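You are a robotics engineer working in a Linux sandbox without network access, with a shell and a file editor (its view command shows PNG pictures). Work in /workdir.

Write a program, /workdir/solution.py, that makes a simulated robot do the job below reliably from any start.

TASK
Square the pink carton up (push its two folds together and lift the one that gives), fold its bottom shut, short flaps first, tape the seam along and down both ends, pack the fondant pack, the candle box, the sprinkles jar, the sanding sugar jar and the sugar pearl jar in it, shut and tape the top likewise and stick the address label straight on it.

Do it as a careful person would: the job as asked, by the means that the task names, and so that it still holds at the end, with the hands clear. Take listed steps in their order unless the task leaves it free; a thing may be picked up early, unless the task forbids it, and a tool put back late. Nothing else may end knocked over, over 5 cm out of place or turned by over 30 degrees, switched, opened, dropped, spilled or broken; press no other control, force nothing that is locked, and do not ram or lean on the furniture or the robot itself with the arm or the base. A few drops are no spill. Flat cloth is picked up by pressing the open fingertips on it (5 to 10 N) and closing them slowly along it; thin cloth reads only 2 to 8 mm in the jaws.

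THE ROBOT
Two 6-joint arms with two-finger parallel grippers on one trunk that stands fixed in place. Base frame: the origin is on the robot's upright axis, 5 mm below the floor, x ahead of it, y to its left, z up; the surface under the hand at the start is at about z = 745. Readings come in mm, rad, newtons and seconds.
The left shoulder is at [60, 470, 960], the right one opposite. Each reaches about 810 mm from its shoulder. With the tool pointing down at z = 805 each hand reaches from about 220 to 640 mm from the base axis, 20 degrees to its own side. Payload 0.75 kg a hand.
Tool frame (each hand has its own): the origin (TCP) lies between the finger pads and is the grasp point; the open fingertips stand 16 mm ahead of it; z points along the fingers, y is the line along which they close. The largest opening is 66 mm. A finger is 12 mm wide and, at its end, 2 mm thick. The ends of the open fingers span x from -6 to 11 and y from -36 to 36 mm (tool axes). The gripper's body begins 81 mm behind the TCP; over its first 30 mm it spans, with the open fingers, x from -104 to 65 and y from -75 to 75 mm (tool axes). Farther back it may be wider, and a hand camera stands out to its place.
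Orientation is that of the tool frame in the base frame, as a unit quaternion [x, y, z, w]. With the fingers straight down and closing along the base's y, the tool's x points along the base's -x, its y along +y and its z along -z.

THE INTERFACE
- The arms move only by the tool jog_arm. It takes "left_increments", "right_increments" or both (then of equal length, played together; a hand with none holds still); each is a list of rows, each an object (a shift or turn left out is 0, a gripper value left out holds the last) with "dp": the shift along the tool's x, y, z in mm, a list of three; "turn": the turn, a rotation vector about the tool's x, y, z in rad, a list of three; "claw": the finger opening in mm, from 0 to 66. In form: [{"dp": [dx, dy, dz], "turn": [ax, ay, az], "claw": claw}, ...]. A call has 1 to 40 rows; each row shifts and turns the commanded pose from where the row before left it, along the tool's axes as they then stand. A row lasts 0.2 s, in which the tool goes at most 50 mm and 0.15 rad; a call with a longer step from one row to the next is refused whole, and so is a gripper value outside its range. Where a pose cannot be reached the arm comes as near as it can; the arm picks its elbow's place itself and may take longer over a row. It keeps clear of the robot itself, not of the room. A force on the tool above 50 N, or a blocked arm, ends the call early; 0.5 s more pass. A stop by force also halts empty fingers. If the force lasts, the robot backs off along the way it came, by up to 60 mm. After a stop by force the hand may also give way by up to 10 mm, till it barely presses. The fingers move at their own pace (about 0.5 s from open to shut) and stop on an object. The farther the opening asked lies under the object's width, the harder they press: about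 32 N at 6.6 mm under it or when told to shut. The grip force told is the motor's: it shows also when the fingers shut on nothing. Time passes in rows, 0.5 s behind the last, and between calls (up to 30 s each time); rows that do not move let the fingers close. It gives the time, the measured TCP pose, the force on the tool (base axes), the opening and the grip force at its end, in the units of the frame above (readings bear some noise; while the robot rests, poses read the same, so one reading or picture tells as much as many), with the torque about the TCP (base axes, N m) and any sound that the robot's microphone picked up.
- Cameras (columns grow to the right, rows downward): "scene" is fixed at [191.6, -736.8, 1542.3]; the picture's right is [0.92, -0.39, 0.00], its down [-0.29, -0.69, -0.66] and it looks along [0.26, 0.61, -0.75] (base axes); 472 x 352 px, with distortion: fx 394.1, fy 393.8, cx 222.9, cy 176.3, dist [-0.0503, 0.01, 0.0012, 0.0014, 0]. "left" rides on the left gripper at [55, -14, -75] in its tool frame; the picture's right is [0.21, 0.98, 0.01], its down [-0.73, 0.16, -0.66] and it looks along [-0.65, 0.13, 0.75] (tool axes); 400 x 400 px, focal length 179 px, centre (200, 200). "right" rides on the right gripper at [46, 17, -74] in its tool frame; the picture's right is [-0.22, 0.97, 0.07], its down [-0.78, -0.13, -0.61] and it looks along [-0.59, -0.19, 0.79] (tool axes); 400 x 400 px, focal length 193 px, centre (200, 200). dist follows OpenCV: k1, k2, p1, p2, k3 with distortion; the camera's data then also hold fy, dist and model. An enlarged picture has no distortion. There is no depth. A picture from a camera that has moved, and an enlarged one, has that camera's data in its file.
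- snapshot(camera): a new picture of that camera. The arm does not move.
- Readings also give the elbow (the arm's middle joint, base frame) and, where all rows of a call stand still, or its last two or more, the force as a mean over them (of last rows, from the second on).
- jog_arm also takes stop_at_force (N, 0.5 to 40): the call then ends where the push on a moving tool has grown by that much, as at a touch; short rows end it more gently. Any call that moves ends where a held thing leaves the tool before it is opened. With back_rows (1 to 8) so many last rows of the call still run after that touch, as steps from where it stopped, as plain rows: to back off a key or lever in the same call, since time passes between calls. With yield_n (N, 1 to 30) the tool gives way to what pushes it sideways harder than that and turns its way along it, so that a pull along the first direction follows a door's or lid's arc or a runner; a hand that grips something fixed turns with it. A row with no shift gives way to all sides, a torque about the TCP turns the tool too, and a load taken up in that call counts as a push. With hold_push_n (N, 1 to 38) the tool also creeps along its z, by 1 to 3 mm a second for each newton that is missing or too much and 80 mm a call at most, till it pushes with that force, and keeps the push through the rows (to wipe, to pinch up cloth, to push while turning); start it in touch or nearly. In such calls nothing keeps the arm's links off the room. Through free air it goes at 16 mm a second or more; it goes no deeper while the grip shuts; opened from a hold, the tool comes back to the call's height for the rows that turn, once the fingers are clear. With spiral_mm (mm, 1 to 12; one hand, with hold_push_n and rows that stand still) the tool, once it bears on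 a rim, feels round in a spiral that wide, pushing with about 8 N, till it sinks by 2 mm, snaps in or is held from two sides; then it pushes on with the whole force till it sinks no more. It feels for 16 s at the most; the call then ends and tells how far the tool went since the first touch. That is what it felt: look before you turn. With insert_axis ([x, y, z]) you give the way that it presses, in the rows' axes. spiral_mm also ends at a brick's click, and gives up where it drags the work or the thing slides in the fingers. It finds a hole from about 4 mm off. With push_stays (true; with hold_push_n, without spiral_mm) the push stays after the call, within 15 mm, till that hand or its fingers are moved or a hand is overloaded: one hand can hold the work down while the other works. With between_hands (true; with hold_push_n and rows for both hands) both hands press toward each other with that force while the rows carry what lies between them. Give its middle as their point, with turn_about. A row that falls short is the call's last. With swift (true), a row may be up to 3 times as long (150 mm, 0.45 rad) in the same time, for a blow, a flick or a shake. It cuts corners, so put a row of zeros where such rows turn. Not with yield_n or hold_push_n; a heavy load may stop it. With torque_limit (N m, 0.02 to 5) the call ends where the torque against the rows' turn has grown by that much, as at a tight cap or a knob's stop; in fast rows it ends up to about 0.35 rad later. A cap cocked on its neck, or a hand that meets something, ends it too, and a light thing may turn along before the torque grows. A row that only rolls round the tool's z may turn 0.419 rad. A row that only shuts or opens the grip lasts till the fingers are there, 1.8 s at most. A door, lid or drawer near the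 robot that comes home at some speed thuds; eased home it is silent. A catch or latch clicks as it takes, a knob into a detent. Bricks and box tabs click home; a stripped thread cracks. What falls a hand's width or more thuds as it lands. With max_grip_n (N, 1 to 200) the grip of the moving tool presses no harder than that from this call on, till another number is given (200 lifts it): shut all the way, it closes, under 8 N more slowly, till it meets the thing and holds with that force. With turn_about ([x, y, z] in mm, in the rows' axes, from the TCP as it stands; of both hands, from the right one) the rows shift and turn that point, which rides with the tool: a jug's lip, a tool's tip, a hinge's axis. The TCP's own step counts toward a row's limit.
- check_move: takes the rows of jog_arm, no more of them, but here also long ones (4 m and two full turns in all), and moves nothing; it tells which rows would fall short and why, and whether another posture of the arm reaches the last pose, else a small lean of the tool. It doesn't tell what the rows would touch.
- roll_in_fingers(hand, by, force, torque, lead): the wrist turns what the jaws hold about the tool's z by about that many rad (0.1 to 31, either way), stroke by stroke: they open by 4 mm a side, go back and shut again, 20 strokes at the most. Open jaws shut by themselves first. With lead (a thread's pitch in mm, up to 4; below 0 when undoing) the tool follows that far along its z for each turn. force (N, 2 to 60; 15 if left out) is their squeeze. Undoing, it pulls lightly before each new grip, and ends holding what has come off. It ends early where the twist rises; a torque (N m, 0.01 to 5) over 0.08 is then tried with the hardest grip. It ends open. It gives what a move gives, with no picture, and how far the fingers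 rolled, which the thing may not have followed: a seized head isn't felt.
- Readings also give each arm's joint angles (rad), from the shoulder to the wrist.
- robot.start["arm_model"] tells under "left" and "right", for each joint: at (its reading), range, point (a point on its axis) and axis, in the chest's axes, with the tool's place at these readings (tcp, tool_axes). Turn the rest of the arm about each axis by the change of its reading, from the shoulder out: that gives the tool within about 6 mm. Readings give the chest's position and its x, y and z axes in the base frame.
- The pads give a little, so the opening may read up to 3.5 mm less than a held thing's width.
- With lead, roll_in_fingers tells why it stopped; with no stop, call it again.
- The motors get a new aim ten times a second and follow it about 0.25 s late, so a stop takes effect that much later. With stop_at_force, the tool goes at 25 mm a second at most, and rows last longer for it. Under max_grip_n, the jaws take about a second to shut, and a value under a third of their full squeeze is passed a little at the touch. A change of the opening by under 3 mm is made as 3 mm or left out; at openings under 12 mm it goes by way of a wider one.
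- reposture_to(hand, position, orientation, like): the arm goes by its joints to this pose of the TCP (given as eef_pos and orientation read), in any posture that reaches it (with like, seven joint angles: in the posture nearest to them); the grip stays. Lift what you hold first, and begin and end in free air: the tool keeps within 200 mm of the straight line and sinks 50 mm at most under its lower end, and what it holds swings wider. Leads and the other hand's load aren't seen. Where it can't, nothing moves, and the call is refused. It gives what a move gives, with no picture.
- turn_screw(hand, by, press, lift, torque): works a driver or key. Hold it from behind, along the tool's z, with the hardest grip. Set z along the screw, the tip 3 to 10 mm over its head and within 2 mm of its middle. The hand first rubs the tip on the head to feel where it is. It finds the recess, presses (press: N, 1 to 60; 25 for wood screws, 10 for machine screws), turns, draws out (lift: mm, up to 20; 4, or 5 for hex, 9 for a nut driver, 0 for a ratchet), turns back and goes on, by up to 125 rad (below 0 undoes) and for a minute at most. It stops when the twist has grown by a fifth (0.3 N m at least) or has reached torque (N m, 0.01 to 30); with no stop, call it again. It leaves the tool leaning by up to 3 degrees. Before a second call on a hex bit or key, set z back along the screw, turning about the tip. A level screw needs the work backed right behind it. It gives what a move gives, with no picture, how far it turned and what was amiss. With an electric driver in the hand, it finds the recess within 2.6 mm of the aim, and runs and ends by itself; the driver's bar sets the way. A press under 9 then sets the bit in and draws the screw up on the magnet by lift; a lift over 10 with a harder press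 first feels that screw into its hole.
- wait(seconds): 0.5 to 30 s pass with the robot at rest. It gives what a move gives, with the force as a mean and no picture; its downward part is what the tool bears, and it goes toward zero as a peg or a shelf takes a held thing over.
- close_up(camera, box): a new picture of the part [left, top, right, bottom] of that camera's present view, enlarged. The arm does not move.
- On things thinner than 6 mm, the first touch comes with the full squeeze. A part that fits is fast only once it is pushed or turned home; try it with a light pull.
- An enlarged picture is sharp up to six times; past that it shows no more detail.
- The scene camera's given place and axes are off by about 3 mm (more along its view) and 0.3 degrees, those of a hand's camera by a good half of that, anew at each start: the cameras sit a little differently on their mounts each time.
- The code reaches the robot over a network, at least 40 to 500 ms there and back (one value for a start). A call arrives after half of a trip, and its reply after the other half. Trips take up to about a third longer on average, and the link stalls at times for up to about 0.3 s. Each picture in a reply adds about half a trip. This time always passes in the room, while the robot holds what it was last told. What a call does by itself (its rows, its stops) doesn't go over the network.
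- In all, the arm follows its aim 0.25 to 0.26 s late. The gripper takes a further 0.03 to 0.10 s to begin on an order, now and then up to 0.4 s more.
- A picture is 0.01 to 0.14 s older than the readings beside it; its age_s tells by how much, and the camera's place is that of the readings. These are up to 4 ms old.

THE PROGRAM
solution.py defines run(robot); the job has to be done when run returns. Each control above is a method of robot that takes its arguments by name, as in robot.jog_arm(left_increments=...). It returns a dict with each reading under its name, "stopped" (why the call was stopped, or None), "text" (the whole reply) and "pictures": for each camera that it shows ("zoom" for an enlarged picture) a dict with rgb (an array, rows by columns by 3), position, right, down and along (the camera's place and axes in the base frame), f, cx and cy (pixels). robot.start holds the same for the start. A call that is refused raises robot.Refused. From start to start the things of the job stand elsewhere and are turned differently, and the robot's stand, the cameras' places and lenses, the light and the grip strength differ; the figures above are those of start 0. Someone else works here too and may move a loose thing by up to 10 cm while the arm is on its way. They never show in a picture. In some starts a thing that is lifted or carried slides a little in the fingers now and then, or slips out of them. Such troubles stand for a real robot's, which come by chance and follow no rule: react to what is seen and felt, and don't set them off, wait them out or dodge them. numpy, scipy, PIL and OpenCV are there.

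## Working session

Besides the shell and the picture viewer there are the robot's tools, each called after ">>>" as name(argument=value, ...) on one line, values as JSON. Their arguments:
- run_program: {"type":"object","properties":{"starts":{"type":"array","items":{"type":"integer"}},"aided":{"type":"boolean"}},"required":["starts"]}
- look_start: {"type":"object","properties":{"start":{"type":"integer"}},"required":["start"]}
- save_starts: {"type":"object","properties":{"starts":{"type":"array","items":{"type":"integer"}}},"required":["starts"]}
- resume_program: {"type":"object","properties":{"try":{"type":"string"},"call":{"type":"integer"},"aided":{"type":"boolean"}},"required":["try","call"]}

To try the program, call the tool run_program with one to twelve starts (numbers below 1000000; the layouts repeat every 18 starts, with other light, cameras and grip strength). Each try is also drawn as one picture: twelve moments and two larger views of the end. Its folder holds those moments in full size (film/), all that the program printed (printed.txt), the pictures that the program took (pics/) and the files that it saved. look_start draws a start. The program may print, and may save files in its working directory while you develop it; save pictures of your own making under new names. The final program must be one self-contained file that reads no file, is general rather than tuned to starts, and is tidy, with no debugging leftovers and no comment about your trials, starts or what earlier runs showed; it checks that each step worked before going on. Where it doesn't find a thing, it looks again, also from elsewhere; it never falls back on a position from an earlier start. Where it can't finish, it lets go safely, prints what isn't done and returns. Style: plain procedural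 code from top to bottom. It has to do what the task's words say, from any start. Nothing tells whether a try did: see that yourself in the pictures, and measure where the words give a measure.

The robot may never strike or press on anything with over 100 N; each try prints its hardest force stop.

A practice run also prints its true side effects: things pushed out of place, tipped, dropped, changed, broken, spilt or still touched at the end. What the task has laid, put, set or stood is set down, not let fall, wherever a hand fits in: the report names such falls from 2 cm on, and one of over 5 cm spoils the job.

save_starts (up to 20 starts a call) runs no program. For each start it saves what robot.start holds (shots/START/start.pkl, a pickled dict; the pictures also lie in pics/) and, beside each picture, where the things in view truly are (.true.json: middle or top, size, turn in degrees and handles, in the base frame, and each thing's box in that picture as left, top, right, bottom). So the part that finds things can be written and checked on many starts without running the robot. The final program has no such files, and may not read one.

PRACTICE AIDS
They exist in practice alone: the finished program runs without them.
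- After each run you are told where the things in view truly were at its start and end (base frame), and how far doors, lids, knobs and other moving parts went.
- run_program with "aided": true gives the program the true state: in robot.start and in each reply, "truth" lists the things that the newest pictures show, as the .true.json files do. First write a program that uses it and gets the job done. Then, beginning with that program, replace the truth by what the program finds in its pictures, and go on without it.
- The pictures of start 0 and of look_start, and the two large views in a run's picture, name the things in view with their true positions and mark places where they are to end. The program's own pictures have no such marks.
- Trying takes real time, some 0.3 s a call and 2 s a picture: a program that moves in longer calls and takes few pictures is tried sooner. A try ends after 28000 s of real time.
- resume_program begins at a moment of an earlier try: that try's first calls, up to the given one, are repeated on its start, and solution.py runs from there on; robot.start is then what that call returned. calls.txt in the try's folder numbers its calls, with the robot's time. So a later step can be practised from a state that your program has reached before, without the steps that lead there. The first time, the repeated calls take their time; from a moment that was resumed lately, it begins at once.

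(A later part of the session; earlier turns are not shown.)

```bash
cd /workdir && cat src/goods.py
```

```text
# ---------------------------------------------------------------- the goods

GRIP_FORCE = {"fondant pack": 9, "candle box": 6, "red jar": 15, "blue jar": 15, "white jar": 15}
STRAIGHT = [(0, 0)]                                                 # how far a grip leans about the tool's x and y
TILTS = [(0, tilt) for tilt in (0, -20, 20, -35, 35, -45, 45)]
LEANS = lattice((-15, 15, 3), (-20, 20, 3))
PLACES = {"fondant pack": (0, -8), "candle box": (0, -8), "red jar": (64, -34), "blue jar": (64, 36), "white jar": (-64, 0)}
SPARE_PLACES = [(-64, -34), (-64, 36), (64, 36), (64, -34)]


def carton_blocks(box, folds):
    """The carton's body and its upper flaps, which are folded in by the angles given."""
    C, a, m = box
    height = C[2] - S["table"]
    blocks = [block(C - height / 2 * UP, np.column_stack([a, m, UP]), (226, 156, height))]
    for flap, angle in folds.items():
        out, side, hinge, length = flap_hinge(box, flap)
        ray = spin(np.cross(out, UP), angle) @ UP
        blocks.append(block(hinge + 37.5 * ray, np.column_stack([side, ray, np.cross(side, ray)]), (length, 75, 12)))
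    return blocks


def grip_point(thing):
    if thing["lying"]:
        return thing["centre"] + 14 * thing["axes"][:, 0] + 4 * UP
    return thing["centre"] + (thing["size"][2] / 2 - (5 if thing["round"] else 1)) * UP


def claw_for(thing, R):
    """The opening for a grip: narrower where the hand has to lean for lack of room."""
    return min(thing["size"][1] + (18 if "walls" in thing else 14 if abs(R[2, 1]) > 0.1 else 30), 66)


def rights(thing, R):
    """Whether a lying jar can be stood up with this grip."""
    return thing["lying"] and R[:, 2] @ thing["axes"][:, 0] < -0.5


def best_grip(hand, thing, others, tilts):
    """The clearest way for a hand to take a thing from above, as its merit and the tool's axes."""
    p, grips, others = grip_point(thing), [(-1000, None)], thing.get("walls", others)
    tilts = LEANS if "walls" in thing and tilts is TILTS else tilts
    for yaw in range(0, 360, 15) if thing["round"] else (0, 22, -22, 180, 202, 158):
        for lean, tilt in tilts:
            R = aim(-UP, x=spin(UP, yaw) @ thing["axes"][:, 0]) @ rotmat(np.radians((lean, tilt, 0)))
            if reaches(hand, way(p - 80 * R[:, 2], R), way(p, R), way(p + 60 * UP, R)):
                room = gaps(np.vstack([hand_points(p - back * R[:, 2], R, claw_for(thing, R)) for back in (0, 30, 60)]), others).min()
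                grips.append((min(room, 25) - 0.15 * abs(tilt) - 0.3 * abs(lean) - 0.2 * max(stretch(hand, p, R) - 570, 0)
                              - abs(posture(hand, way(p, R))[5]) - 12 * (yaw % 15 > 0) + 20 * (room > 3 and rights(thing, R)), R))
    if tilts is TILTS and not thing["round"] and max(merit for merit, _ in grips) < 0:
        grips.append(best_grip(hand, thing, others, LEANS * (0.55, 1)))
    return max(grips, key=lambda grip: grip[0])


def aloft(hand, p, R, height):
    """A way point above p, drawn in toward the shoulder and turned to point down as far as the arm needs."""
    p, inward = vec(p[0], p[1], max(p[2], S["table"] + height)), unit(vec(60 - p[0], 470 * SIDE[hand] - p[1], 0))
    while stretch(hand, p, R) > 585:
        p = p + 5 * inward
    turns = [rotmat(t * np.cross(R[:, 2], -UP)) @ R for t in np.linspace(0, 1, 11)]
    return way(p, next((turn for turn in turns if reaches(hand, way(p, turn))), R))


def holds(hand, thing):
    return abs(opening(hand) - thing["size"][1]) < 11


def pick(hand, name, tilts):
    """Look at a thing from close above, take it and lift it. Gives the tool's axes, or None if that did not work."""
    thing = S["things"][name]
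    p, R = grip_point(thing), best_grip(hand, thing, obstacles(name), tilts)[1]
    if R is None:
        search(name)
        raise Failed(f"the {name} is out of reach")
    over = way(p - 80 * R[:, 2], R, 66)
    travel(**{hand: [aloft(hand, *aimed(hand), 210), onto(hand, dict(aloft(hand, over["p"], R, 210), claw=66), over), over]})
    if "walls" not in thing and not look_for(name, hand):
        return None
    turned = 0 if thing["round"] else wrap(bearing(S["things"][name]["axes"][:, 0]) - bearing(thing["axes"][:, 0]), 180)
    thing, R = S["things"][name], spin(UP, turned) @ R
    if np.linalg.norm(grip_point(thing) - p) > 12 or abs(turned) > 10:
        return None
    p = grip_point(thing)
    travel(**{hand: way(p - 40 * R[:, 2], R, claw_for(thing, R))})
    move(**{hand: [way(p), way()]}, speed=90)
    move(**{hand: [way(claw=0)] + [way()] * 4}, max_grip_n=GRIP_FORCE[name])
    rep('grip ' + name, hand)
    if holds(hand, thing):
        move(**{hand: way(p + 50 * UP)}, speed=120)
    if holds(hand, thing):
        note(name, S["seen"][name] + (0, 0, wrap(bearing(R[:, 1]) + 90 - S["seen"][name][2], 180), 0, 0, 0))
        S["held"] = name, hand, p, R
        return R
    let_go(hand, 66)
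    search(name)
    return None


def let_go(hand, claw, strip=0):
    """Open the hand and draw it back; first it goes `strip` deeper, which frees what clings to a finger."""
    (p, R), S["held"] = aimed(hand), None
    move(**{hand: [way(claw=claw), way(), way(), way(p - strip * UP), way(), way(p),
                   way(p - 50 * R[:, 2]), aloft(hand, p - 50 * R[:, 2], R, 210)]}, speed=120, max_grip_n=200)


def put(hand, name, places, R, height):
    """Carry a thing to the first of the places where it goes all the way down. Gives that place, or None if it slipped out."""
    thing = S["things"][name]
    for p in places:
        above = way(p + 60 * UP, R)
        travel(**{hand: aloft(hand, *aimed(hand), height)})
        if holds(hand, thing):
            travel(**{hand: [onto(hand, aloft(hand, p, R, height), above), above]})
        if holds(hand, thing):
            press_on(hand, [way(p), way()], speed=60)
        rep('put', hand)
        arrived = holds(hand, thing)
        if not arrived or pose(hand)[0][2] < p[2] + 12:
            let_go(hand, min(max(opening(hand), thing["size"][1]) + 10, 66), 18 if thing["round"] else 9)
            return p if arrived else None
    raise Failed(f"the {name} does not go down into its place")


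def ease(name):
    """How well each hand can take a thing where it stands."""
    return {hand: best_grip(hand, S["things"][name], obstacles(name), TILTS)[0] for hand in HANDS}


def shift(name, spots):
    """Take a thing to the best of the spots: each is a place on the table, its merit and the turns allowed there.

    A lying jar is stood up on the way, or else laid down with its lid toward the arm."""
    grips = ease(name)
    hand, other = HANDS if grips["left"] > min(grips["right"], 0) else HANDS[::-1]
    stand_back([other])
    R = pick(hand, name, TILTS)
    if R is not None:
        thing, others, ways = S["things"][name], obstacles(name), []
        tip, size = np.eye(3), S["seen"][name][3:]
        if rights(thing, R):
            tip, size = spin(thing["axes"][:, 1], -90), size[::-1]
        R, grip = tip @ R, tip @ (grip_point(thing) - thing["centre"]) + UP
        body = lattice((-0.5, 0.5, 4), (-0.5, 0.5, 3), (-0.3, 0.5, 3)) * size @ thing["axes"].T
        home = thing["centre"], -200, [S["seen"][name][2], *range(0, 360, 30)]
        for spot, merit, yaws in sorted(spots, key=lambda spot: -spot[1]) + [home]:
            if ways and merit + 24 < max(w[0] for w in ways):
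                break
            centre = vec(spot[0], spot[1], S["table"] + size[2] / 2)
            if shape_of(name, size) == "lying jar":
                yaws = bearing(vec(60, 470 * SIDE[hand], 0) - centre) + vec(0, -45, 45)
            for yaw in yaws:
                Q = spin(UP, yaw - S["seen"][name][2])
                p = centre + Q @ grip
                if reaches(hand, way(p - 50 * Q @ R[:, 2], Q @ R), way(p + 50 * UP, Q @ R), way(p, Q @ R)):
                    room = gaps(np.vstack([centre + body @ Q.T] + [hand_points(p + up * UP, Q @ R, 60) for up in (0, 40)]), others).min()
                    ways.append((min(room, 25, 8 * room - 21) + merit - abs(posture(hand, way(p, Q @ R))[5]), p, yaw, Q))
        if not ways:
            raise Failed(f"there is no place to set the {name} down")
        merit, p, yaw, Q = max(ways, key=lambda w: w[0])
        log('shift', name, hand, round(merit), p)
        spare = [w[1] for w in ways if w[2] == yaw and w[0] > merit - 25 and np.linalg.norm(w[1] - p) > 70]
        p = put(hand, name, [p] + spare[:1] + [vec(*thing["centre"][:2], p[2])], Q @ R, size[2] + (175 if "height" in S else 95))
        if p is None:
            search(name)
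        else:
            note(name, np.r_[(p - Q @ grip)[:2], yaw, size])
    stand_back([hand])


def free_spots(name, zones):
    """Spots on the left of the table, the better the farther they lie from the zones."""
    half, height = S["things"][name]["size"][[0, 2]] * (0.5, 1)
    places = lattice((200, 640, 19), (0, 440, 19), (S["table"] + 20, 0, 1))
    room = gaps(np.array([places, places + (height - 20) * UP]), obstacles(name)).min(0)
    places = places[(on_table(places) > half + 10) & (room > half + 8)]
    merits = (0.2 * np.minimum(gaps(places, zones + [handover_zone()]), 70) - 60 * (gaps(places, zones) < half + 8)
              + 0.12 * np.minimum(on_table(places), 100) - 0.02 * np.linalg.norm(places[:, :2] - (330, 200), axis=1))
    return [(place, merit, range(0, 360, 30)) for place, merit in zip(places, merits)]


def clear(zones, but=None, least=-np.inf):
    """Take the goods that stand in the zones to the side, the easiest first, as far as they are easier than `least`."""
    for _ in range(10):
        names = [name for name in GRIP_FORCE if name in S["things"] and name != but and gaps(footprint(S["things"][name]), zones).min() < 0]
        merit, name = max(((max(ease(name).values()), name) for name in names), default=(least, None))
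        if merit <= least:
            return
        shift(name, free_spots(name, zones))
    raise Failed("no room could be made on the table")


def handover_zone():
    """Where the left hand sets the goods down for the right one."""
    return block(S["work"] + (-75, 185, 0), spin(UP, -15), (120, 100, 200))


def hand_over(name):
    """Bring a thing to where the right hand can take it from straight above."""
    thing, zones = S["things"][name], [handover_zone()]
    clear(zones, name)
    for margin in ((40, 110, 200), (120, 140, 200)):
        merit = max(ease(name).values())
        if merit < 3 and "walls" not in thing:
            clear(zones + [dict(thing, size=thing["size"] + margin)], name, merit)
    places = zones[0]["centre"] + lattice((-40, 40, 5), (-30, 15, 4), (thing["size"][2] / 2, 0, 1)) @ zones[0]["axes"].T
    yaws = S["yaw"] + 90 + np.arange(0, 360, 30 if thing["round"] else 180)
    merits = [best_grip("right", dict(thing, centre=place, axes=spin(UP, yaws[0])), obstacles(name), STRAIGHT)[0] for place in places]
    spots = [(place, 2 * min(merit, 18) + 0.3 * min(inside, 90), yaws) for place, merit, inside in zip(places, merits, on_table(places))
             if inside > 28 and stretch("right", place + thing["size"][2] / 2 * UP, aim(-UP, x=heading(0))) < 584]
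    shift(name, spots + free_spots(name, [thing]))


def not_pink(view):
    return closed(likeness(view, S["pink"][view["camera"]] + (0.05, 0), (0.17, 0.08)) < 0.3)


def packed_goods():
    """The room that the goods in the carton take."""
    C, a, m = carton_box()
    axes = np.column_stack([a, m, UP])
    return [block(C + axes @ place, axes, size[[1, 0, 2]], "jar" in name) for name, (place, size) in S["packed"].items()]


def search_carton(name):
    """Look into the carton from four sides for a thing that has fallen in. Tells whether it was found."""
    C, a, m = set_carton(12, 60)
    axes, jar, votes = np.column_stack([a, m, UP]), "jar" in name, []
    cells = np.stack(np.meshgrid(np.arange(-94, -5, 4), np.arange(-108, 109, 3), np.arange(-72, 73, 3), indexing="ij"), -1)[..., [1, 2, 0]]
    grid = C + cells @ axes.T
    for s, t in ((-60, -50), (-60, 50), (25, 28), (80, -35)):
        travel(right=onto("right", looking(C + axes @ (s, t, 75), C + axes @ (max(s, -25), 0, -70), 0)))
        view = snap("right")
        packs = coloured(view, "green") + coloured(view, "yellow") > 0
        shown = np.where((view["light"] < 80) | packs & jar, np.nan, not_pink(view) if jar else coloured(view, KINDS[name][0]))
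        eye = (view["eye"] - C) @ axes
        at_rim = cells + (eye - cells) * cells[..., 2:] / (cells[..., 2:] - eye[2])
        votes.append(np.where((np.abs(at_rim[..., :2]) < (108, 73)).all(-1),
                              [sample(shown, project(view, level)) for level in grid], np.nan))
    stand_back(["right"])
    filled = np.nansum(votes, 0) > np.maximum(np.isfinite(votes).sum(0) - 0.5, 1.5)
    filled &= gaps(grid, [dict(good, size=good["size"] + (12, 12, 200)) for good in packed_goods() if jar]) > 0
    cuts = []
    for level, points in zip(filled, grid):
        count, labels = cv2.connectedComponents(np.uint8(swollen(~swollen(closed(level) == 0, 2), 2)))
        cuts.append(max([points[labels == k] for k in range(1, count + 1)], key=len))
    cut = [cut for cut in cuts if len(cut) >= 0.8 * max(map(len, cuts))][-1]
    log(f"[{S['robot'].n}] inside?", name, list(map(len, cuts)))
    if len(cut) < 70:
        return False
    spreads, ways = np.linalg.eigh(np.cov(cut[:, :2].T))
    size = min(sides(name), key=lambda size: abs(np.log(size[0] / size[1] * np.sqrt(spreads[0] / spreads[1]))))
    note(name, np.r_[cut.mean(0)[:2], bearing(ways[:, 1]), size])
    thing = S["things"][name]
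    thing["centre"][2] = max(cut[0, 2] - size[2] / 2, thing["centre"][2] + 4)
    thing["walls"] = packed_goods() + [block(C + axes @ (*middle, -50), axes, (300, 300, 100))
                                       for middle in ((260, 0), (-260, 0), (0, 225), (0, -225))]
    inside_log(name, thing)
    return True


def stands_at(p):
    """Whether something shows in the carton at this place."""
    see_carton()
    view = snap("right")
    return sample(not_pink(view), project(view, p + lattice((-15, 15, 7), (-15, 15, 7), (0, 0, 1))[None])).mean() > 0.3


def pack_one(name):
    for _ in range(12):
        box = C, a, m = set_carton(18, 60)
        S["carton blocks"] = carton_blocks(box, dict(zip(FLAPS, S["standing"][4:])))
        stand_back(["left"])
        if S["things"][name]["lying"]:
            shift(name, free_spots(name, []))
        elif best_grip("right", S["things"][name], obstacles(name), STRAIGHT)[0] < 6:
            hand_over(name)
        elif pick("right", name, STRAIGHT) is not None:
            thing = S["things"][name]
            height = grip_point(thing)[2] + 8 + (name == "candle box") * S["seen"]["fondant pack"][5]
            places = [vec(*(C + s * a + t * m)[:2], height) for s, t in [PLACES[name]] + SPARE_PLACES * thing["round"]]
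            p = put("right", name, places, aim(-UP, x=-m), thing["size"][2] + 180)
            if p is not None and stands_at(p):
                S["packed"][name] = np.array([a, m, UP]) @ (p + thing["centre"] - grip_point(thing) - C), thing["size"]
                return
            if np.linalg.norm((aimed("right")[0] - C)[:2]) > 130 or not search_carton(name):
                search(name)
    raise Failed(f"the {name} could not be packed")


def pack():
    S.setdefault("packed", {})
    for name in [name for name in GRIP_FORCE if name in S["things"]]:
        pack_one(name)
        del S["things"][name]
        mark(name.split()[0])
    S["carton blocks"] = []
    stand_back()
```

```bash
cd /workdir && cat src/base.py src/room.py
```

```text
import re

import cv2
import numpy as np
from scipy.spatial.transform import Rotation

HANDS = ("left", "right")
SIDE = {"left": 1.0, "right": -1.0}
UP = np.array([0.0, 0.0, 1.0])
TIP = 16.0              # the fingertips stand this far ahead of the TCP

S = {}                  # what is known so far: the robot, its last reading, the commanded poses, the things


class Failed(Exception):
    """A step did not work and could not be put right."""


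class Stopped(Failed):
    """The robot ended a move early."""


# ---------------------------------------------------------------- geometry

def vec(*v):
    return np.array(v, float)


def unit(v):
    return np.asarray(v, float) / np.linalg.norm(v)


def heading(deg):
    return vec(np.cos(np.radians(deg)), np.sin(np.radians(deg)), 0)


def bearing(v):
    return np.degrees(np.arctan2(v[1], v[0]))


def wrap(deg, period=360.0):
    return (deg + period / 2) % period - period / 2


def spin(axis, deg):
    return Rotation.from_rotvec(unit(axis) * np.radians(deg)).as_matrix()


def rotvec(R):
    return Rotation.from_matrix(R).as_rotvec()


def rotmat(v):
    return Rotation.from_rotvec(v).as_matrix()


def aim(z, y=None, x=None):
    """Tool axes with the fingers along z, and the tool's y or x as near as can be to the one given."""
    z = unit(z)
    y = unit(np.cross(z, x)) if y is None else unit(y - z * np.dot(y, z))
    return np.column_stack([np.cross(y, z), y, z])


# ---------------------------------------------------------------- the arms

UPPER_ARM, FOREARM, HAND = 305.85, 300.0, 199.7
ELBOW_SET = np.arctan2(59.55, 300.0)
LOW = vec(-3.054, -1.815, 0.035, -3.054, -1.832, -3.054)
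HIGH = vec(3.054, 1.221, 3.106, 3.054, 2.199, 3.054)
STIFFNESS = vec(50, 230, 230, 65, 45, 10)       # of the joints, N m for each radian
FRICTION = vec(4, 12, 12, 4, 3, 8) / 1000       # so many radians a joint stays behind its motor's aim
SAG = vec(15, 30, 35, 60, 60, 60) / 1000        # and at most so many it gives way under the weight
LONGEST_LEAD = 75.0     # the robot drops a command that lies farther than this from the tool
STATE = ("aim", "lead", "push", "sense")
MIRROR = np.diag([1.0, -1.0, 1.0])
TOOL_AT_ZERO = np.array([[0.0, 0, 1], [0, 1, 0], [-1, 0, 0]])


def about(i, rad):
    c, s = np.cos(rad), np.sin(rad)
    R = np.eye(3)
    j, k = (i + 1) % 3, (i + 2) % 3
    R[j, j], R[j, k], R[k, j], R[k, k] = c, -s, s, c
    return R


def arm_points(hand, q):
    """Elbow, wrist, TCP and tool axes at the six joint angles q."""
    R = about(2, q[0]) @ about(1, q[1])
    elbow = vec(60, -470, 960) + R @ vec(59.55, 0, 300)
    R = R @ about(1, q[2] - np.pi / 2)
    wrist = elbow + FOREARM * R[:, 0]
    R = R @ about(0, q[3]) @ about(1, q[4]) @ about(0, q[5])
    M = MIRROR if hand == "left" else np.eye(3)
    return *(np.array([elbow, wrist, wrist + HAND * R[:, 0]]) @ M + S["base"][hand]), M @ R @ TOOL_AT_ZERO @ M


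def joints_for(hand, p, R, near):
    """The joint angles nearest to `near` for a pose, whatever their range; None beyond the arm's length."""
    p = p - S["base"][hand]
    if hand == "left":
        p, R = MIRROR @ p, MIRROR @ R @ MIRROR
    w = p - HAND * R[:, 2] - vec(60, -470, 960)
    out, far = np.hypot(w[0], w[1]), np.linalg.norm(w)
    if not 120 < far < UPPER_ARM + FOREARM - 1:
        return None
    lift = np.arccos((UPPER_ARM ** 2 + far ** 2 - FOREARM ** 2) / (2 * UPPER_ARM * far))
    bend = np.arccos((far ** 2 - UPPER_ARM ** 2 - FOREARM ** 2) / (2 * UPPER_ARM * FOREARM))
    q = [np.arctan2(w[1], w[0]), np.arctan2(out, w[2]) - lift - ELBOW_SET, bend + ELBOW_SET]
    W = (about(2, q[0]) @ about(1, q[1] + q[2] - np.pi / 2)).T @ R @ TOOL_AT_ZERO.T
    ways = []
    for s in (1, -1):
        way = vec(*q, np.arctan2(s * W[1, 0], -s * W[2, 0]), s * np.arccos(np.clip(W[0, 0], -1, 1)),
                  np.arctan2(s * W[0, 1], s * W[0, 2]))
        ways.append(near + wrap(way - near, 2 * np.pi))
    return min(ways, key=lambda way: np.abs(way - near).sum())


def joint_room(q):
    return -1.0 if q is None else min((q - LOW).min(), (HIGH - q).min())


def jacobian(hand, q):
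    """Metres and radians at the TCP for each radian of each joint."""
    p, R = arm_points(hand, q)[2:]
    columns = []
    for nudge in 1e-5 * np.eye(6):
        p1, R1 = arm_points(hand, q + nudge)[2:]
        columns.append(np.r_[(p1 - p) / 1000, rotvec(R1 @ R.T)] / 1e-5)
    return np.column_stack(columns)


def read_pose(hand):
    r = S["reading"]
    return r[hand + "_eef_pos"] + S["base"][hand], Rotation.from_quat(r[hand + "_orientation"]).as_matrix()


def joints(hand):
    """The true joint angles: those read, put right by the offsets found in the calibration."""
    q = np.delete(np.array(S["reading"][hand + "_joint angles"], float), 2)
    finer = joints_for(hand, *read_pose(hand), q)
    return (q if finer is None or np.abs(finer - q).max() > 0.03 else finer) + S["offset"][hand]


def pose(hand):
    return arm_points(hand, joints(hand))[2:]


def moment(hand):
    return np.array(S["reading"][hand + "_moment"], float)


def opening(hand):
    return S["reading"][hand + "_gripper_width"]


def aimed(hand):
    return arm_points(hand, S["aim"][hand])[2:]


def way(p=None, R=None, claw=None, push=None, q=None):
    """A way point: reached along a line, or with all joints turning evenly if they are given.

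    `push` is the force that the hand is to press with there, with or without a torque about the TCP."""
    return dict(p=p, R=R, claw=claw, push=None if push is None else np.r_[push, 0, 0, 0][:6], q=q)


def within_reach(hand, p, R):
    """A pose, drawn in if it lies just beyond the stretched arm, and steeper if the left gripper comes near the platform."""
    for _ in range(12):
        if hand == "right" or p[0] > 400 or R[0, 2] < 0.4 or gaps(p + GRIPPER @ R.T, [PLATFORM]).min() > 14:
            break
        tip, R = p + TIP * R[:, 2], spin(vec(0, 1, 0), 1) @ R
        p = tip - TIP * R[:, 2]
    wrist = p - HAND * R[:, 2] - vec(60, 470 * SIDE[hand], 960) - S["base"][hand]
    return p - np.clip(np.linalg.norm(wrist) - 600, 0, 25) * unit(wrist), R


def lowest(hand, q):
    return hand_points(*arm_points(hand, q)[2:], 66)[:, 2].min()


def leg(hand, q0, point, speed, turn, rows=None):
    """The joint angles from q0 to a way point, one row apart; on a way by the joints the hand is kept from dipping."""
    p0, R0 = arm_points(hand, q0)[2:]
    if point["q"] is not None:
        change = point["q"] - q0
        rates = [jacobian(hand, q0 + t * change) @ change for t in np.linspace(0, 1, 5)]
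        need = max(max(np.linalg.norm(r[:3]) * 5000 / speed, np.linalg.norm(r[3:]) / turn) for r in rates)
        rows = rows or int(max(need, np.abs(change).max() / 0.2)) + 1
        steps, floor = [q0 + change * k / rows for k in range(1, rows + 1)], min(lowest(hand, q0), lowest(hand, point["q"]))
        for q in steps:
            p = arm_points(hand, q)[2]
            q[1] -= max(floor - 3 - lowest(hand, q), 0) / np.hypot(p[0] - 60, p[1] - 470 * SIDE[hand])
        return steps
    shift = np.zeros(3) if point["p"] is None else point["p"] - p0
    twist = np.zeros(3) if point["R"] is None else rotvec(R0.T @ point["R"])
    rows = rows or int(max(np.linalg.norm(shift) * 5 / speed, np.linalg.norm(twist) / turn)) + 1
    out = [q0]
    for k in range(1, rows + 1):
        out.append(joints_for(hand, *within_reach(hand, p0 + shift * k / rows, R0 @ rotmat(twist * k / rows)), out[-1]))
        if joint_room(out[-1]) < 0:
            raise Failed(f"the {hand} arm does not reach {np.round(p0 + shift * k / rows)}")
    return out[1:]


def ordered(hand, q, lead):
    """The pose to command so that the motors aim `lead` beyond the true joint angles q."""
    return arm_points(hand, np.clip(q + lead - S["offset"][hand], LOW + 0.01, HIGH - 0.01))[2:]


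def lead_for(hand, q, push):
    """How far the motors must aim beyond the joint angles q for the hand to press with that force and torque."""
    J = jacobian(hand, q)
    lead = J.T @ push / STIFFNESS
    return lead / max(1.0, 1000 * np.linalg.norm(J[:3] @ lead) / (0.7 * LONGEST_LEAD))


def strain(hand):
    return np.linalg.norm(S["command"][hand][0] - read_pose(hand)[0])


def state_of(hand):
    return np.array([S[key][hand] for key in STATE])


def plan_rows(paths, speed, turn):
    """For each hand its rows, the hands in time with each other.

    A row holds the joint angles, the motors' lead, the part of it that is a push, the way that each joint last
    turned (its friction acts against that), and the opening."""
    plan = {hand: [(state_of(hand), None)] for hand in paths}
    for i in range(max(len(path) for path in paths.values())):
        points = {hand: path[min(i, len(path) - 1)] for hand, path in paths.items()}
        rows = max(len(leg(hand, plan[hand][-1][0][0], point, speed, turn)) for hand, point in points.items())
        for hand, point in points.items():
            q0, _, push0, sense = plan[hand][-1][0]
            steps = leg(hand, q0, point, speed, turn, rows)
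            push1 = 0 if point["push"] is None else lead_for(hand, steps[-1], point["push"])
            for k, (before, q) in enumerate(zip([q0] + steps, steps)):
                sense = np.clip(sense + (q - before) / 0.003, -1, 1)
                push = push0 + (push1 - push0) * (k + 1) / rows
                plan[hand].append((np.array([q, S["trim"][hand] + FRICTION * sense + push, push, sense]), point["claw"]))
    return {hand: rows[1:] for hand, rows in plan.items()}


def short_rows(plan):
    """The same plan, with rows that are too long for the robot split up."""
    fine, last = {hand: [] for hand in plan}, {hand: state_of(hand) for hand in plan}
    for rows in zip(*plan.values()):
        parts = 1
        for hand, (state, _) in zip(plan, rows):
            (p0, R0), (p1, R1) = ordered(hand, *last[hand][:2]), ordered(hand, *state[:2])
            parts = max(parts, 1 + int(max(np.linalg.norm(p1 - p0) / 45, np.linalg.norm(rotvec(R0.T @ R1)) / 0.135,
                                           np.abs(state[0] - last[hand][0]).max() / 0.25)))
        for hand, (state, claw) in zip(plan, rows):
            fine[hand] += [(last[hand] + (state - last[hand]) * (k + 1) / parts, claw) for k in range(parts)]
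            last[hand] = state
    return fine


def play(plan, options):
    """Send planned rows to the robot. Gives why they were stopped, or None, and the commanded poses on the way."""
    orders, passed = {}, {}
    for hand, rows in plan.items():
        passed[hand] = [S["command"][hand]] + [ordered(hand, *state[:2]) for state, _ in rows]
        orders[hand + "_increments"] = [
            {"dp": (R0.T @ (p1 - p0)).tolist(), "turn": rotvec(R0.T @ R1).tolist(),
             **({} if claw is None else {"claw": float(claw)})}
            for (p0, R0), (p1, R1), (_, claw) in zip(passed[hand], passed[hand][1:], rows)]
    S["reading"] = S["robot"].jog_arm(**orders, **options)
    S["heard"] += S["reading"].get("heard") or ""
    short = [float(mm) for mm in re.findall(r"short by ([\d.]+) mm", S["reading"]["text"])]
    S["astray"].update(plan if short else ())
    off = max(np.linalg.norm(pose(hand)[0] - arm_points(hand, rows[-1][0][0])[2]) for hand, rows in plan.items())
    return S["reading"]["stopped"] or ("out of reach" if min(sum(short), off) > 15 else None), passed


def move(left=None, right=None, speed=150, turn=0.12, **options):
    """Take the hands through way points. The move goes on when something that lay between the fingers leaves them."""
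    paths = {hand: [path] if isinstance(path, dict) else path for hand, path in zip(HANDS, (left, right)) if path}
    plan, restarts, S["heard"] = plan_rows(paths, speed, turn), 0, ""
    while any(plan.values()):
        plan = short_rows(plan)
        part = {hand: rows[:40] for hand, rows in plan.items()}
        stopped, passed = play(part, options)
        if S["held"] and S["held"][0] == "gun" and opening("right") < 8:
            stopped, S["held"], S["gun fell"] = "left without the tape gun", None, True
        if stopped and "left the tool" in stopped and restarts < 12:
            restarts += 1
            row = re.search(r"row (\d+)", stopped)
            count = len(next(iter(plan.values())))
            done = min(int(row[1]) if row else 40, 40, count - 1)
            plan = {hand: plan.get(hand, [(state_of(hand), None)] * count)[done:] for hand in HANDS}
            for hand in HANDS:
                take_stock(hand)
        elif stopped:
            for hand in part if "row's line" in stopped else HANDS:
                take_stock(hand, passed[hand] if "row's line" in stopped else None)
            raise Stopped("a hand was " + stopped)
        else:
            for hand, rows in part.items():
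                S["command"][hand] = passed[hand][-1]
                for key, value in zip(STATE, rows[-1][0]):
                    S[key][hand] = value
            plan = {hand: rows[40:] for hand, rows in plan.items()}
            for hand in HANDS if max(map(strain, HANDS)) > LONGEST_LEAD else ():
                take_stock(hand)


def press_on(hand, path, **options):
    """A move that may well be stopped by what the hand meets. Tells whether it was."""
    try:
        move(**{hand: path}, **options)
    except Stopped:
        restate(hand)
        return True
    return False


def travel(left=None, right=None, speed=200, turn=0.12):
    """Move through free air, and learn from where the hands come to rest how much the joints sag there."""
    move(left, right, speed, turn)
    for hand, path in zip(HANDS, (left, right)):
        behind = np.abs(S["aim"][hand] + S["lead"][hand] - joints(hand))
        if path and (hand in S["astray"] or (behind > SAG + vec(0, 0.025, 0, 0, 0, 0)).any()):
            restate(hand)
        if path:
            short = S["aim"][hand] - joints(hand)
            S["trim"][hand] = np.clip(S["trim"][hand] + 0.8 * short, -SAG, SAG)
            S["aim"][hand], S["lead"][hand] = joints(hand), S["lead"][hand] + short


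def restate(hand):
    """Give the robot the commanded pose outright: rows only add to it, and it is changed unasked near the robot."""
    p, R = S["command"][hand]
    before = S["aim"][hand] + S["lead"][hand] - joints(hand) #dev
    try:
        S["reading"] = S["robot"].reposture_to(hand=hand, position=(p - S["base"][hand]).tolist(),
                                               orientation=Rotation.from_matrix(R).as_quat().tolist(),
                                               like=list(S["reading"][hand + "_joint angles"]))
        S["astray"].discard(hand)
    except S["robot"].Refused as e:
        log('refused', e)
    log(f"[{S['robot'].n}] restate", hand, (1000 * before).astype(int), (1000 * (S["aim"][hand] + S["lead"][hand] - joints(hand))).astype(int))


def take_stock(hand, line=None):
    """Note where a stop has left the commanded pose: on the rows' line as far as the tool got, or else at the tool."""
    p, R = read_pose(hand)
    places = [] if line else [(p, R)]
    for (p0, R0), (p1, R1) in zip(line, line[1:]) if line else []:
        t = np.clip(np.dot(p - p0, p1 - p0) / max(np.dot(p1 - p0, p1 - p0), 1e-9), 0, 1)
        places.append((p0 + t * (p1 - p0), R0 @ rotmat(t * rotvec(R0.T @ R1))))
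    S["command"][hand] = min(places, key=lambda place: np.linalg.norm(place[0] - p))
    q = joints_for(hand, *S["command"][hand], joints(hand) - S["offset"][hand])
    S["aim"][hand] = joints(hand)
    S["lead"][hand] = np.zeros(6) if q is None else q + S["offset"][hand] - joints(hand)
    S["push"][hand], S["sense"][hand] = np.zeros(6), np.zeros(6)


def course(hand, *path):
    """The joint angles all along a path, begun with the wrist bent its usual way."""
    steps = [joints_for(hand, *within_reach(hand, path[0]["p"], path[0]["R"]), vec(0, 0, 1.5, 0, 1.5, 0))]
    if steps[0] is not None and steps[0][4] < 0:
        steps[0] = wrap(steps[0] * vec(1, 1, 1, 1, -1, 1) + np.pi * vec(0, 0, 0, 1, 0, 1), 2 * np.pi)
    if joint_room(steps[0]) < 0:
        raise Failed(f"the {hand} arm does not reach {np.round(path[0]['p'])}")
    for point in path[1:]:
        steps += leg(hand, steps[-1], point, 150, 0.12)
    return np.array(steps)


def posture(hand, *path):
    return course(hand, *path)[0]


def onto(hand, *path):
    """A way point that takes the arm by its joints to the beginning of a path."""
    return way(q=posture(hand, *path), claw=path[0]["claw"])


def begin(robot, reading):
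    S.clear()
    S.update(robot=robot, reading=reading, held=None, astray=set(), command={}, base={hand: np.zeros(3) for hand in HANDS})
    for key in STATE + ("trim", "offset"):
        S[key] = {hand: np.zeros(6) for hand in HANDS}
    for hand in HANDS:
        take_stock(hand)
        restate(hand)


# ---------------------------------------------------------------- room for the hands

def block(centre, axes, size, round=False):
    return dict(centre=np.array(centre, float), axes=axes, size=np.array(size, float), round=round)


PLATFORM = block((0, 0, 783), np.eye(3), (356, 1200, 100))      # that the arms stand on


def gaps(points, blocks):
    """The distance from each point to the nearest of the blocks, below zero inside one."""
    least = np.full(points.shape[:-1], 1000.0)
    for b in blocks:
        local = np.abs((points - b["centre"]) @ b["axes"])
        if b["round"]:
            local[..., 0], local[..., 1] = np.hypot(local[..., 0], local[..., 1]), 0
        out = local - b["size"] / 2
        least = np.minimum(least, np.linalg.norm(np.maximum(out, 0), axis=-1) + np.minimum(out.max(-1), 0))
    return least


def lattice(*spans):
    return np.stack(np.meshgrid(*[np.linspace(*span) for span in spans]), -1).reshape(-1, len(spans))


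def footprint(thing):
    ring = np.array([heading(deg) for deg in range(0, 360, 15)])
    ring = ring / (1 if thing["round"] else np.abs(ring).max(1)[:, None])
    return thing["centre"] + (np.vstack([ring, ring + UP]) * thing["size"] / 2) @ thing["axes"].T


FINGERS = lattice((-1, 1, 3), (-1, 1, 2), (0, 1, 7)).T
GRIPPER = np.vstack([lattice((-25, 25, 2), (-75, 75, 9), (-111, -81, 3)), lattice((40, 65, 2), (-30, 30, 4), (-100, -70, 3)),
                     lattice((-111, -60, 4), (-21, 21, 3), (-140, -96, 3)), lattice((-35, 35, 3), (-35, 35, 3), (-200, -120, 4))])


def hand_points(p, R, claw):
    u, v, t = FINGERS
    fingers = np.column_stack([u * (7 + 23 * t), v * (claw / 2 + 2 + 19 * np.minimum(1.8 * t, 1)), TIP - 97 * t])
    return p + np.vstack([fingers, GRIPPER]) @ R.T


def stretch(hand, p, R):
    return np.linalg.norm(p - HAND * R[:, 2] - vec(60, 470 * SIDE[hand], 960) - S["base"][hand])


def reaches(hand, *path, most=592):
    """Whether the arm gets along a path with room in its joints, its elbow and its wrist never straight."""
    if max(stretch(hand, w["p"], w["R"]) for w in path) > most:
        return False
    try:
        steps = course(hand, *path)
    except Failed:
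        return False
    return joint_room(steps) > 0.08 and steps[:, 4].min() > 0.2


def obstacles(but=None):
    return [b for name, b in S["things"].items() if name != but] + S["carton blocks"] + [PLATFORM]
```

```bash
cd /workdir && cat src/carton.py src/run.py src/things.py
```

```text
# ---------------------------------------------------------------- seeing the carton

FLAPS = ("near", "left", "far", "right")


def tube_faces(folds, corner=90, open_below=True):
    """The carton about its middle: x along the seam, z along the tube; the upper flaps are folded in as given."""
    side = 76.7 * heading(corner)
    corners = [vec(-111.7, 0, 0) - side, vec(-111.7, 0, 0) + side, vec(111.7, 0, 0) + side, vec(111.7, 0, 0) - side]
    faces = [] if open_below else [corners - 49 * UP]
    for i, fold in enumerate(folds):
        p, q, hinge = corners[i], corners[(i + 1) % 4], (48, 52)[i % 2] * UP
        along = unit(q - p)
        ray, low = 74 * spin(along, fold) @ UP, hinge + (73 if open_below else 1) * UP
        faces += [(p - low, q - low, q + hinge, p + hinge),
                  hinge + np.array([p + 4 * along, q - 4 * along, q - 4 * along + ray, p + 4 * along + ray])]
    return np.array(faces)


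def lying_faces(x, y, yaw, corner):
    """The carton lying on a long wall, whose middle is at x, y."""
    faces = tube_faces((0, 0, 0, 0), corner) + 78.2 * heading(corner)
    return faces @ np.array([heading(yaw), UP, heading(yaw + 90)]) + (x, y, S["table"])


def standing_faces(x, y, yaw, corner, *folds):
    return tube_faces(folds, corner, S["height"] > 150) @ spin(UP, yaw).T + (x, y, S["table"] + S["height"] - 50.5)


def match_carton(shape, first, spread):
    """Fit shape(numbers) to the pink in new pictures. Gives the numbers, and whether they fit well."""
    views, first, spread = [snap(camera) for camera in HANDS + ("scene",)], np.array(first, float), np.array(spread, float)
    maps = [pink(view, 0.05) for view in views]
    gains = [np.nan_to_num(shown - 0.4) / (covered(view, shape(*first)).sum() + 3000) for view, shown in zip(views, maps)]

    def overlap(numbers):
        faces = shape(*numbers)
        return sum(gain[covered(view, faces) > 0].sum() for view, gain in zip(views, gains))

    def scene(numbers):
        faces = shape(*numbers)
        return [(view, faces) for view in views]

    nudges = np.pad(lattice((-1, 1, 3), (-1, 1, 3), (-0.6, 0.6, 3)), ((0, 0), (0, len(first) - 3)))
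    fits = []
    for steps in ((20, 12, 8, 5), (80, 50, 35, 20, 20, 12, 12, 8, 5)):
        numbers = first
        for step in steps:
            numbers = max(numbers + step * nudges, key=overlap)
        for fold in np.eye(len(first))[4:]:
            merits = {by: overlap(numbers + by * fold) - abs(by) / 8000 - (abs(numbers @ fold + by) > 95) for by in range(-130, 91, 10)}
            numbers = numbers + fold * max(merits, key=merits.get)
        numbers = fit(scene, numbers, spread, maps, (8, 6, 4, 3, 2))[0]
        inside, around = agreement(views, maps, shape(*numbers))
        carton_log(shape, numbers, views, inside, around, '')
        fits.append((numbers, inside > 0.45 and around < 0.1, inside - around))
        if fits[0][1] and np.linalg.norm((numbers - first)[:2]) < 30:
            break
    return max(fits, key=lambda one: one[1:])[:2]


def stand_back(hands=HANDS):
    """Take the hands up and aside, to where their cameras see the work place."""
    places = {"left": vec(330, 290 if S["carton blocks"] else 130, 290), "right": vec(260, -380, 300)}
    travel(**{hand: onto(hand, looking(places[hand] + S["table"] * UP, S["work"] + vec(0, -30, 60), 0)) for hand in hands})


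def see_flat_carton():
    S["flat"], found = match_carton(lambda *numbers: flat_faces(*numbers, S["table"]), S["flat"], (12, 12, 5))
    if not found:
        raise Failed("the flat carton is not to be seen")


def carton_box():
    """The middle between the upper hinges of the standing carton, the way along its seam and the way to the left."""
    x, y, yaw = S["standing"][:3]
    return vec(x, y, S["table"] + S["height"]), heading(yaw), heading(yaw + 90)


def locate_carton():
    S["standing"], found = match_carton(standing_faces, np.r_[S["standing"][:3], 90, S["folds"]], (12, 12, 5, 3, 5, 5, 5, 5))
    if not found:
        raise Failed("the carton does not stand as it should")
    return carton_box()


def see_carton():
    top = carton_box()[0]
    travel(right=onto("right", looking(top + (-90, -60, 225), top, 0)))
    return locate_carton()


# ---------------------------------------------------------------- the job

def retreat():
    """Ease off, set down what is held where it was taken from, and draw both hands back."""
    name, holder, p, R = S["held"] or (None,) * 4
    for hand in HANDS:
        take_stock(hand)
        restate(hand)
    for hand in HANDS:
        here, axes = aimed(hand)
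        claw = None if hand == holder else min(opening(hand) + 30, 66)
        back = here + 10 * UP - (0 if hand == holder else 20) * axes[:, 2]
        try:
            move(**{hand: [way(claw=claw), way(back), aloft(hand, back, axes, 280 + 150 * (hand == holder and name == "gun"))]}, speed=80)
        except Failed:
            restate(hand)
    stand_back([hand for hand in HANDS if hand != holder])
    if S.pop("gun fell", False):
        recover_gun()
    elif name == "gun":
        return_gun()
    elif name:
        put(holder, name, [p], R, 240)
    stand_back()


def attempt(step, tries):
    """Do a step, anew after a mishap."""
    for left in reversed(range(tries)):
        try:
            return step()
        except Exception as why:
            log('RETRY', step.__name__, repr(why)[:200], where(why)); peek(vec(400, -165, 800), 330)
            if "work" in S:
                retreat()
            if not left:
                raise


# Each step, and how often it may be tried.
STEPS = (("finding the things", survey, 1), ("squaring the carton up", open_carton, 3), ("standing it on end", stand_on_end, 3),
         ("folding its bottom", shut_end, 4), ("taping its bottom", tape_end, 1), ("turning it over", turn_over, 1),
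         ("opening its top", open_top, 3), ("packing the goods", pack, 3), ("folding its top", shut_end, 4),
         ("taping its top", tape_end, 1), ("sticking the label on", stick_label, 1))


def run(robot):
    S.update(robot=robot, reading=robot.start)
    for i, (_, step, tries) in enumerate(STEPS):
        try:
            attempt(step, tries)
        except Exception as why:
            print(f"Stopped: {why}. Not done: {', '.join(name for name, _, _ in STEPS[i:])}.")
            return
    print("The carton is packed, taped and labelled.")


# ---------------------------------------------------------------- finding the things on the table

PINK = (0.32, 0.06)     # the carton's tint in a camera without a colour cast
FARTHEST = 740          # from the robot's axis: neither hand takes up the goods or the label beyond this
# The colour, shape, usual size and spread of the size of each thing.
KINDS = {"leaflet": ("white", "sheet", (40, 420, 2), (0.01, 0.01, 0.01)),
         "label": ("white", "sheet", (114, 76, 74.5), (0.01, 0.01, 1)), "gun": ("blue", "gun", (128, 20, 43.5), (0.01, 0.01, 0.01)),
         "fondant pack": ("green", "box", (76, 45, 32), (5, 4, 3)), "candle box": ("yellow", "box", (79, 42, 25), (5, 4, 3)),
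         "red jar": ("red", "jar", (45, 45, 69), (3, 0.01, 6)), "blue jar": ("blue", "jar", (45, 45, 69), (3, 0.01, 6)),
         "white jar": ("white", "jar", (45, 45, 69), (3, 0.01, 6))}


def closed(mask):
    return cv2.morphologyEx(np.uint8(mask), cv2.MORPH_CLOSE, np.ones((5, 5)))


def hulls(mask):
    filled = mask.copy()
    for patch in cv2.findContours(closed(mask), cv2.RETR_LIST, cv2.CHAIN_APPROX_SIMPLE)[0]:
        cv2.fillConvexPoly(filled, cv2.convexHull(patch), 1)
    return filled


def coloured(view, colour):
    """Where a picture shows a colour, with the white print on a pack. The carton's pink tells the camera's colour cast."""
    cast = S["pink"][view["camera"]] - PINK
    red, blue = np.moveaxis(view["tint"] - cast, -1, 0)
    wood = S["wood"][view["camera"]] - cast
    masks = {"red": (red > 0.62) & (blue > -0.3), "blue": blue - red > 0.4, "green": (red < -0.1) & (blue < -0.1),
             "yellow": (np.abs(red - 0.1) < 0.18) & (blue < min(wood[1] - 0.22, -0.45)),
             "white": (np.hypot(red, blue) < 0.12) & (view["light"] > 0.8 * S["bright"][view["camera"]])}
    mask, white = np.uint8(masks[colour] & (view["light"] > 55)), closed(masks["white"])
    if colour in ("green", "yellow"):
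        count, labels = cv2.connectedComponents(white)
        within = np.bincount(labels.ravel(), hulls(mask).ravel(), count) / np.bincount(labels.ravel())
        mask = hulls(mask | swollen(white & (within[labels] > 0.2), 2 if view["camera"] in HANDS else 1))
    return np.float32(white if colour == "white" else mask)


def not_table(view):
    """Where a picture shows something else than the table, the carton and the robot."""
    plain = likeness(view, S["wood"][view["camera"]], (0.09, 0.15)) + pink(view, 0.05)
    return np.float32(closed((plain < 0.3) | (coloured(view, "red") + coloured(view, "blue") > 0)))


def papers(view):
    """Where a picture shows the leaflet and the label, unless something stands before them."""
    leaflet = S["things"]["leaflet"]
    face = leaflet["centre"] + vec((0, 1, 1), (0, -1, 1), (0, -1, -1), (0, 1, -1)) * (leaflet["size"] / 2 + 8) @ leaflet["axes"].T
    return swollen(covered(view, np.vstack([[face], thing_faces("sheet", *S["seen"]["label"])])), 2)


def prisms(shape, length, width, height):
    """The parts of a thing that bear its colour: each one's outline from above, its foot and its top."""
    square, circle = vec((1, 1), (-1, 1), (-1, -1), (1, -1)) / 2, 0.51 * np.array([heading(deg)[:2] for deg in range(0, 360, 30)])
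    return {"sheet": [(square * (length, width), height - 0.2, height)], "box": [(square * (length, width), 0, height)],
            "jar": [(circle * length, height - 14, height)],
            "lying jar": [(square * (length, width * c), height * (1 - s) / 2, height * (1 + s) / 2)
                          for c, s, _ in map(heading, (15, 45, 75))],
            "gun": [(square * (length, width) + (4, 0), 14.5, height), (circle * 75 + (132, 27), 54, 55)]}[shape]


def thing_faces(shape, x, y, yaw, *size):
    faces = []
    for ring, foot, top in prisms(shape, *size):
        low, high = np.insert(ring, 2, foot, 1), np.insert(ring, 2, top, 1)
        faces += [(low[i - 1], low[i], high[i], high[i - 1]) for i in range(len(ring))]
        faces += [(high[i], high[i + 1], high[-i - 2], high[-i - 1]) for i in range(len(ring) // 2 - 1)]
    return np.array(faces) @ spin(UP, yaw).T + (x, y, S["table"])


def shape_of(name, size):
    return "lying jar" if "jar" in name and size[0] > size[2] else KINDS[name][1]


def note(name, numbers):
    """Keep a thing's place, turn and size, and the room that it takes. A lying jar's turn points to its lid."""
    shape = shape_of(name, numbers[3:])
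    numbers[2] = numbers[2] if shape in ("gun", "lying jar") else wrap(numbers[2], 180)
    numbers[4] = numbers[3] if shape == "jar" else numbers[4]
    S["seen"][name] = numbers
    foot, axes, (length, width, height) = vec(*numbers[:2], S["table"]), spin(UP, numbers[2]), numbers[3:]
    middle, size = {"leaflet": ((50, 0, 130), (10, 420, 297)), "label": ((14, 0, 37.5), (142, 120, 75)),
                    "gun": ((132, 27, 29), (112, 112, 58))}.get(name, ((0, 0, height / 2), (length + 1.5, width + 1.5, height)))
    S["things"][name] = block(foot + axes @ middle, axes @ spin(vec(0, 1, 0), 26 * (name == "leaflet")), size, shape in ("jar", "gun"))
    S["things"][name]["lying"] = shape == "lying jar"
    if name == "gun":
        S["things"]["handle"] = block(foot + 29 * UP, axes, (122, 22, 30))
        S["things"]["roller"] = block(foot + axes @ (195, -25, 29), axes, (105, 45, 58))


def likeliest(name, views, maps, size, allowed):
    """The likeliest of the allowed places for a thing: how well it fits, its x and y, and its turn."""
    shape = shape_of(name, size)
    grid = plan_grid(S["table"] + (size[2] / 2 if shape == "lying jar" else size[2] - 3))
    hidden = [(blackish(view) | (pink(view) > 0.5) & ("height" in S)) & (name != "label") for view in views]
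    plans = np.array([sample(np.where(behind & (shown == 0), np.nan, shown), project(view, grid))
                      for view, shown, behind in zip(views, maps, hidden)])
    plan, places = np.float32(np.nansum(plans, 0) / np.maximum(np.isfinite(plans).sum(0) + 0.2, min(len(views) / 2, 2.2))), []
    for yaw in range(-90, {"jar": -89, "gun": 270}.get(shape, 90), 10):
        body = np.zeros((121, 121), np.uint8)
        for ring, _, _ in prisms(shape, *size):
            cv2.fillConvexPoly(body, np.int32(480 + 2 * ring @ spin(UP, yaw)[1::-1, :2].T), 1, shift=3)
        border = swollen(body, 4) & ~swollen(body, 1)
        score = allowed * cv2.filter2D(plan, -1, np.float32(body / body.sum() - border / border.sum()), borderType=cv2.BORDER_CONSTANT)
        places.append((score.max(), *grid.reshape(-1, 3)[score.argmax(), :2], yaw))
    return max(places)


def sides(name):
    """A thing's length, width and height on each of the sides that it may have come to rest on."""
    small, middle, large = np.sort(S["seen"][name][3:])
    return {"jar": [(small, middle, large), (large, middle, small)],
            "box": [(large, middle, small), (large, small, middle)]}.get(KINDS[name][1], [S["seen"][name][3:]])


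def seek(name, views, within=140, sizes=None):
    """Look for a thing in the views, so far from where it was last seen. Tells whether it was found."""
    colour, _, usual, spread = KINDS[name]
    grid, allowed, found = plan_grid(S["table"] + 15), S["top"].copy(), []
    if name in S["seen"]:
        usual, spread = S["seen"][name][3:], (0.01, 0.01, 0.01)
        allowed &= np.linalg.norm(grid[..., :2] - S["seen"][name][:2], axis=2) < within
    if name not in ("leaflet", "gun") and (colour == "white" or sizes):
        allowed &= (gaps(grid + 55 * UP, [S["things"]["leaflet"]]) > 25) & (np.linalg.norm(grid[..., :2], axis=2) < FARTHEST)
    allowed &= gaps(grid, obstacles(name) if "jar" in name else S["carton blocks"]) > 5
    for size in sizes or [usual]:
        shape = shape_of(name, size)
        maps = [not_table(view) if shape == "lying jar" else coloured(view, colour) for view in views]
        if name == "white jar" or shape == "lying jar":
            maps = [np.where(papers(view) & (shown > 0), np.nan, shown) for view, shown in zip(views, maps)]
        score, *place = likeliest(name, views, maps, size, allowed)

        def scene(numbers):
            faces = thing_faces(shape, *numbers)
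            return [(view, faces) for view in views]

        numbers, doubt = fit(scene, np.r_[place, size], np.r_[8, 8, 0.01 if shape == "jar" else 8, spread], maps, (6, 4, 3, 2))
        inside, around = agreement(views, maps, thing_faces(shape, *numbers))
        seen_log(name, numbers, score, doubt, f'{shape} {inside:.2f} {around:.2f}')
        plain = {"jar": score > 0.42 if sizes else score > 0.52 and around < 0.18,
                 "lying jar": inside - around > 0.4}.get(shape, inside > 0.35)
        if (plain or name not in S["seen"]) and score > 0.12 and doubt[:2].max() < 4 + 9 * (name == "leaflet"):
            found.append((inside - around + 0.15 * (shape == "jar"), numbers))
    if found:
        note(name, max(found, key=lambda one: one[0])[1])
        if shape_of(name, S["seen"][name][3:]) == "lying jar":
            find_lid(name, views)
    return bool(found)


def find_lid(name, views):
    """Turn what is noted of a lying jar round if its other end shows more of the lid's colour."""
    thing, hue = S["things"][name], {"red": (1, 0), "blue": (0, 1), "white": (-1, 1)}[KINDS[name][0]]
    ends = lattice((0.32, 0.46, 4), (-0.2, 0.2, 5), (0.45, 0, 1)) * vec([(1, 1, 1)], [(-1, 1, 1)])
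    ends = thing["centre"] + ends * thing["size"] @ thing["axes"].T
    lid, foot = np.array([np.median(sample(np.where(blackish(view), np.nan, view["tint"] @ hue), project(view, ends)), 1)
                          for view in views]).T
    log('lid', 100 * lid, 100 * foot)
    note(name, S["seen"][name] + (0, 0, 180 * (np.nansum(foot - lid) > 0.02), 0, 0, 0))


def look_for(name, hand):
    """Find a thing anew from where the hand is, or else from elsewhere. Tells whether the hand could stay."""
    views, just_found = [snap(hand), snap("scene")], S.pop("found", None) == name
    if seek(name, views):
        if KINDS[name][1] == "box":
            seek(name, [enlarged(views[0], S["things"][name]["centre"], 80)], 40)
        return True
    if not just_found:
        search(name)
    return just_found


def search(name):
    """Look all over the table for a thing that has been moved or has fallen."""
    travel(**{hand: aloft(hand, *aimed(hand), 250) for hand in HANDS})
    stand_back()
    for hand in ("right",) if name == "gun" else HANDS:
        views = []
        for x, y in ((300, 330), (420, 200), (260, 40), (380, 60)):
            place = vec(x, SIDE[hand] * y - 170 * (hand == "right"), S["table"])
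            travel(**{hand: onto(hand, looking(place + 330 * UP, place + (100, 0, 0), 0))})
            views.append(snap(hand))
        stand_back([hand])
        if seek(name, views + [snap("scene")], 2000, sides(name)):
            S["found"] = name
            return
    raise Failed(f"the {name} is not to be seen")


def find_table(views):
    """Note the table's tint, and which points of the plan lie on the table."""
    grid, plans = plan_grid(S["table"]), []
    S["wood"], S["bright"] = {}, {}
    for camera in S["pink"]:
        own = [view for view in views if view["camera"] == camera]
        seen = np.vstack([sample(np.dstack([view["tint"], view["light"], pink(view)]), project(view, grid[45:110:2, 60:270:2]))
                          for view in own])
        S["wood"][camera], S["bright"][camera] = np.median(seen[seen[..., 3] < 0.3][:, :2], 0), np.median(seen[seen[..., 3] > 0.7][:, 2])
        plans += [sample(pink(view) + likeness(view, S["wood"][camera], (0.07, 0.12)), project(view, grid)) for view in own]
    bare = np.nansum(plans, 0) / (np.isfinite(plans).sum(0) + 0.5) > 0.45
    _, labels, stats, _ = cv2.connectedComponentsWithStats(swollen(~swollen(~bare, 3), 3).astype(np.uint8))
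    top = np.zeros(bare.shape, np.uint8)
    cv2.fillConvexPoly(top, cv2.convexHull(cv2.findNonZero(np.uint8(labels == 1 + stats[1:, 4].argmax()))), 1)
    S["top"] = top > 0
    S["edge"] = grid[S["top"] & (np.abs(grid[..., 1] - WORK_Y) < 30)][:, 0].min()


def on_table(points):
    """How far the points lie inside the table's edge."""
    inside = 4 * cv2.distanceTransform(np.uint8(S["top"]), cv2.DIST_L2, 5)
    return np.nan_to_num(sample(inside, (points[None, :, 1::-1] - plan_grid(0)[0, 0, 1::-1]) / 4)[0])


def survey():
    """Calibrate, and find the things on the table; if one is not found, look round again from higher up."""
    for higher in (0, 15, 30):
        begin(S["robot"], S["reading"])
        views, S["flat"] = calibrate(look_round(higher))
        for hand in HANDS:
            S["aim"][hand] = S["aim"][hand] + S["offset"][hand]
            S["command"][hand] = S["command"][hand][0] + S["base"][hand], S["command"][hand][1]
        find_table(views)
        S.update({"seen": {}, "things": {}, "carton blocks": []})
        inside, around = agreement(views, [pink(view) for view in views], flat_faces(*S["flat"], S["table"]))
        log('calibration', round(inside, 2), round(around, 2))
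        missing = "carton" if inside - around < 0.4 else next((name for name in KINDS if not seek(name, views)), None)
        if not missing:
            return choose_work_place(175)
    raise Failed(f"the {missing} is not to be seen")
```

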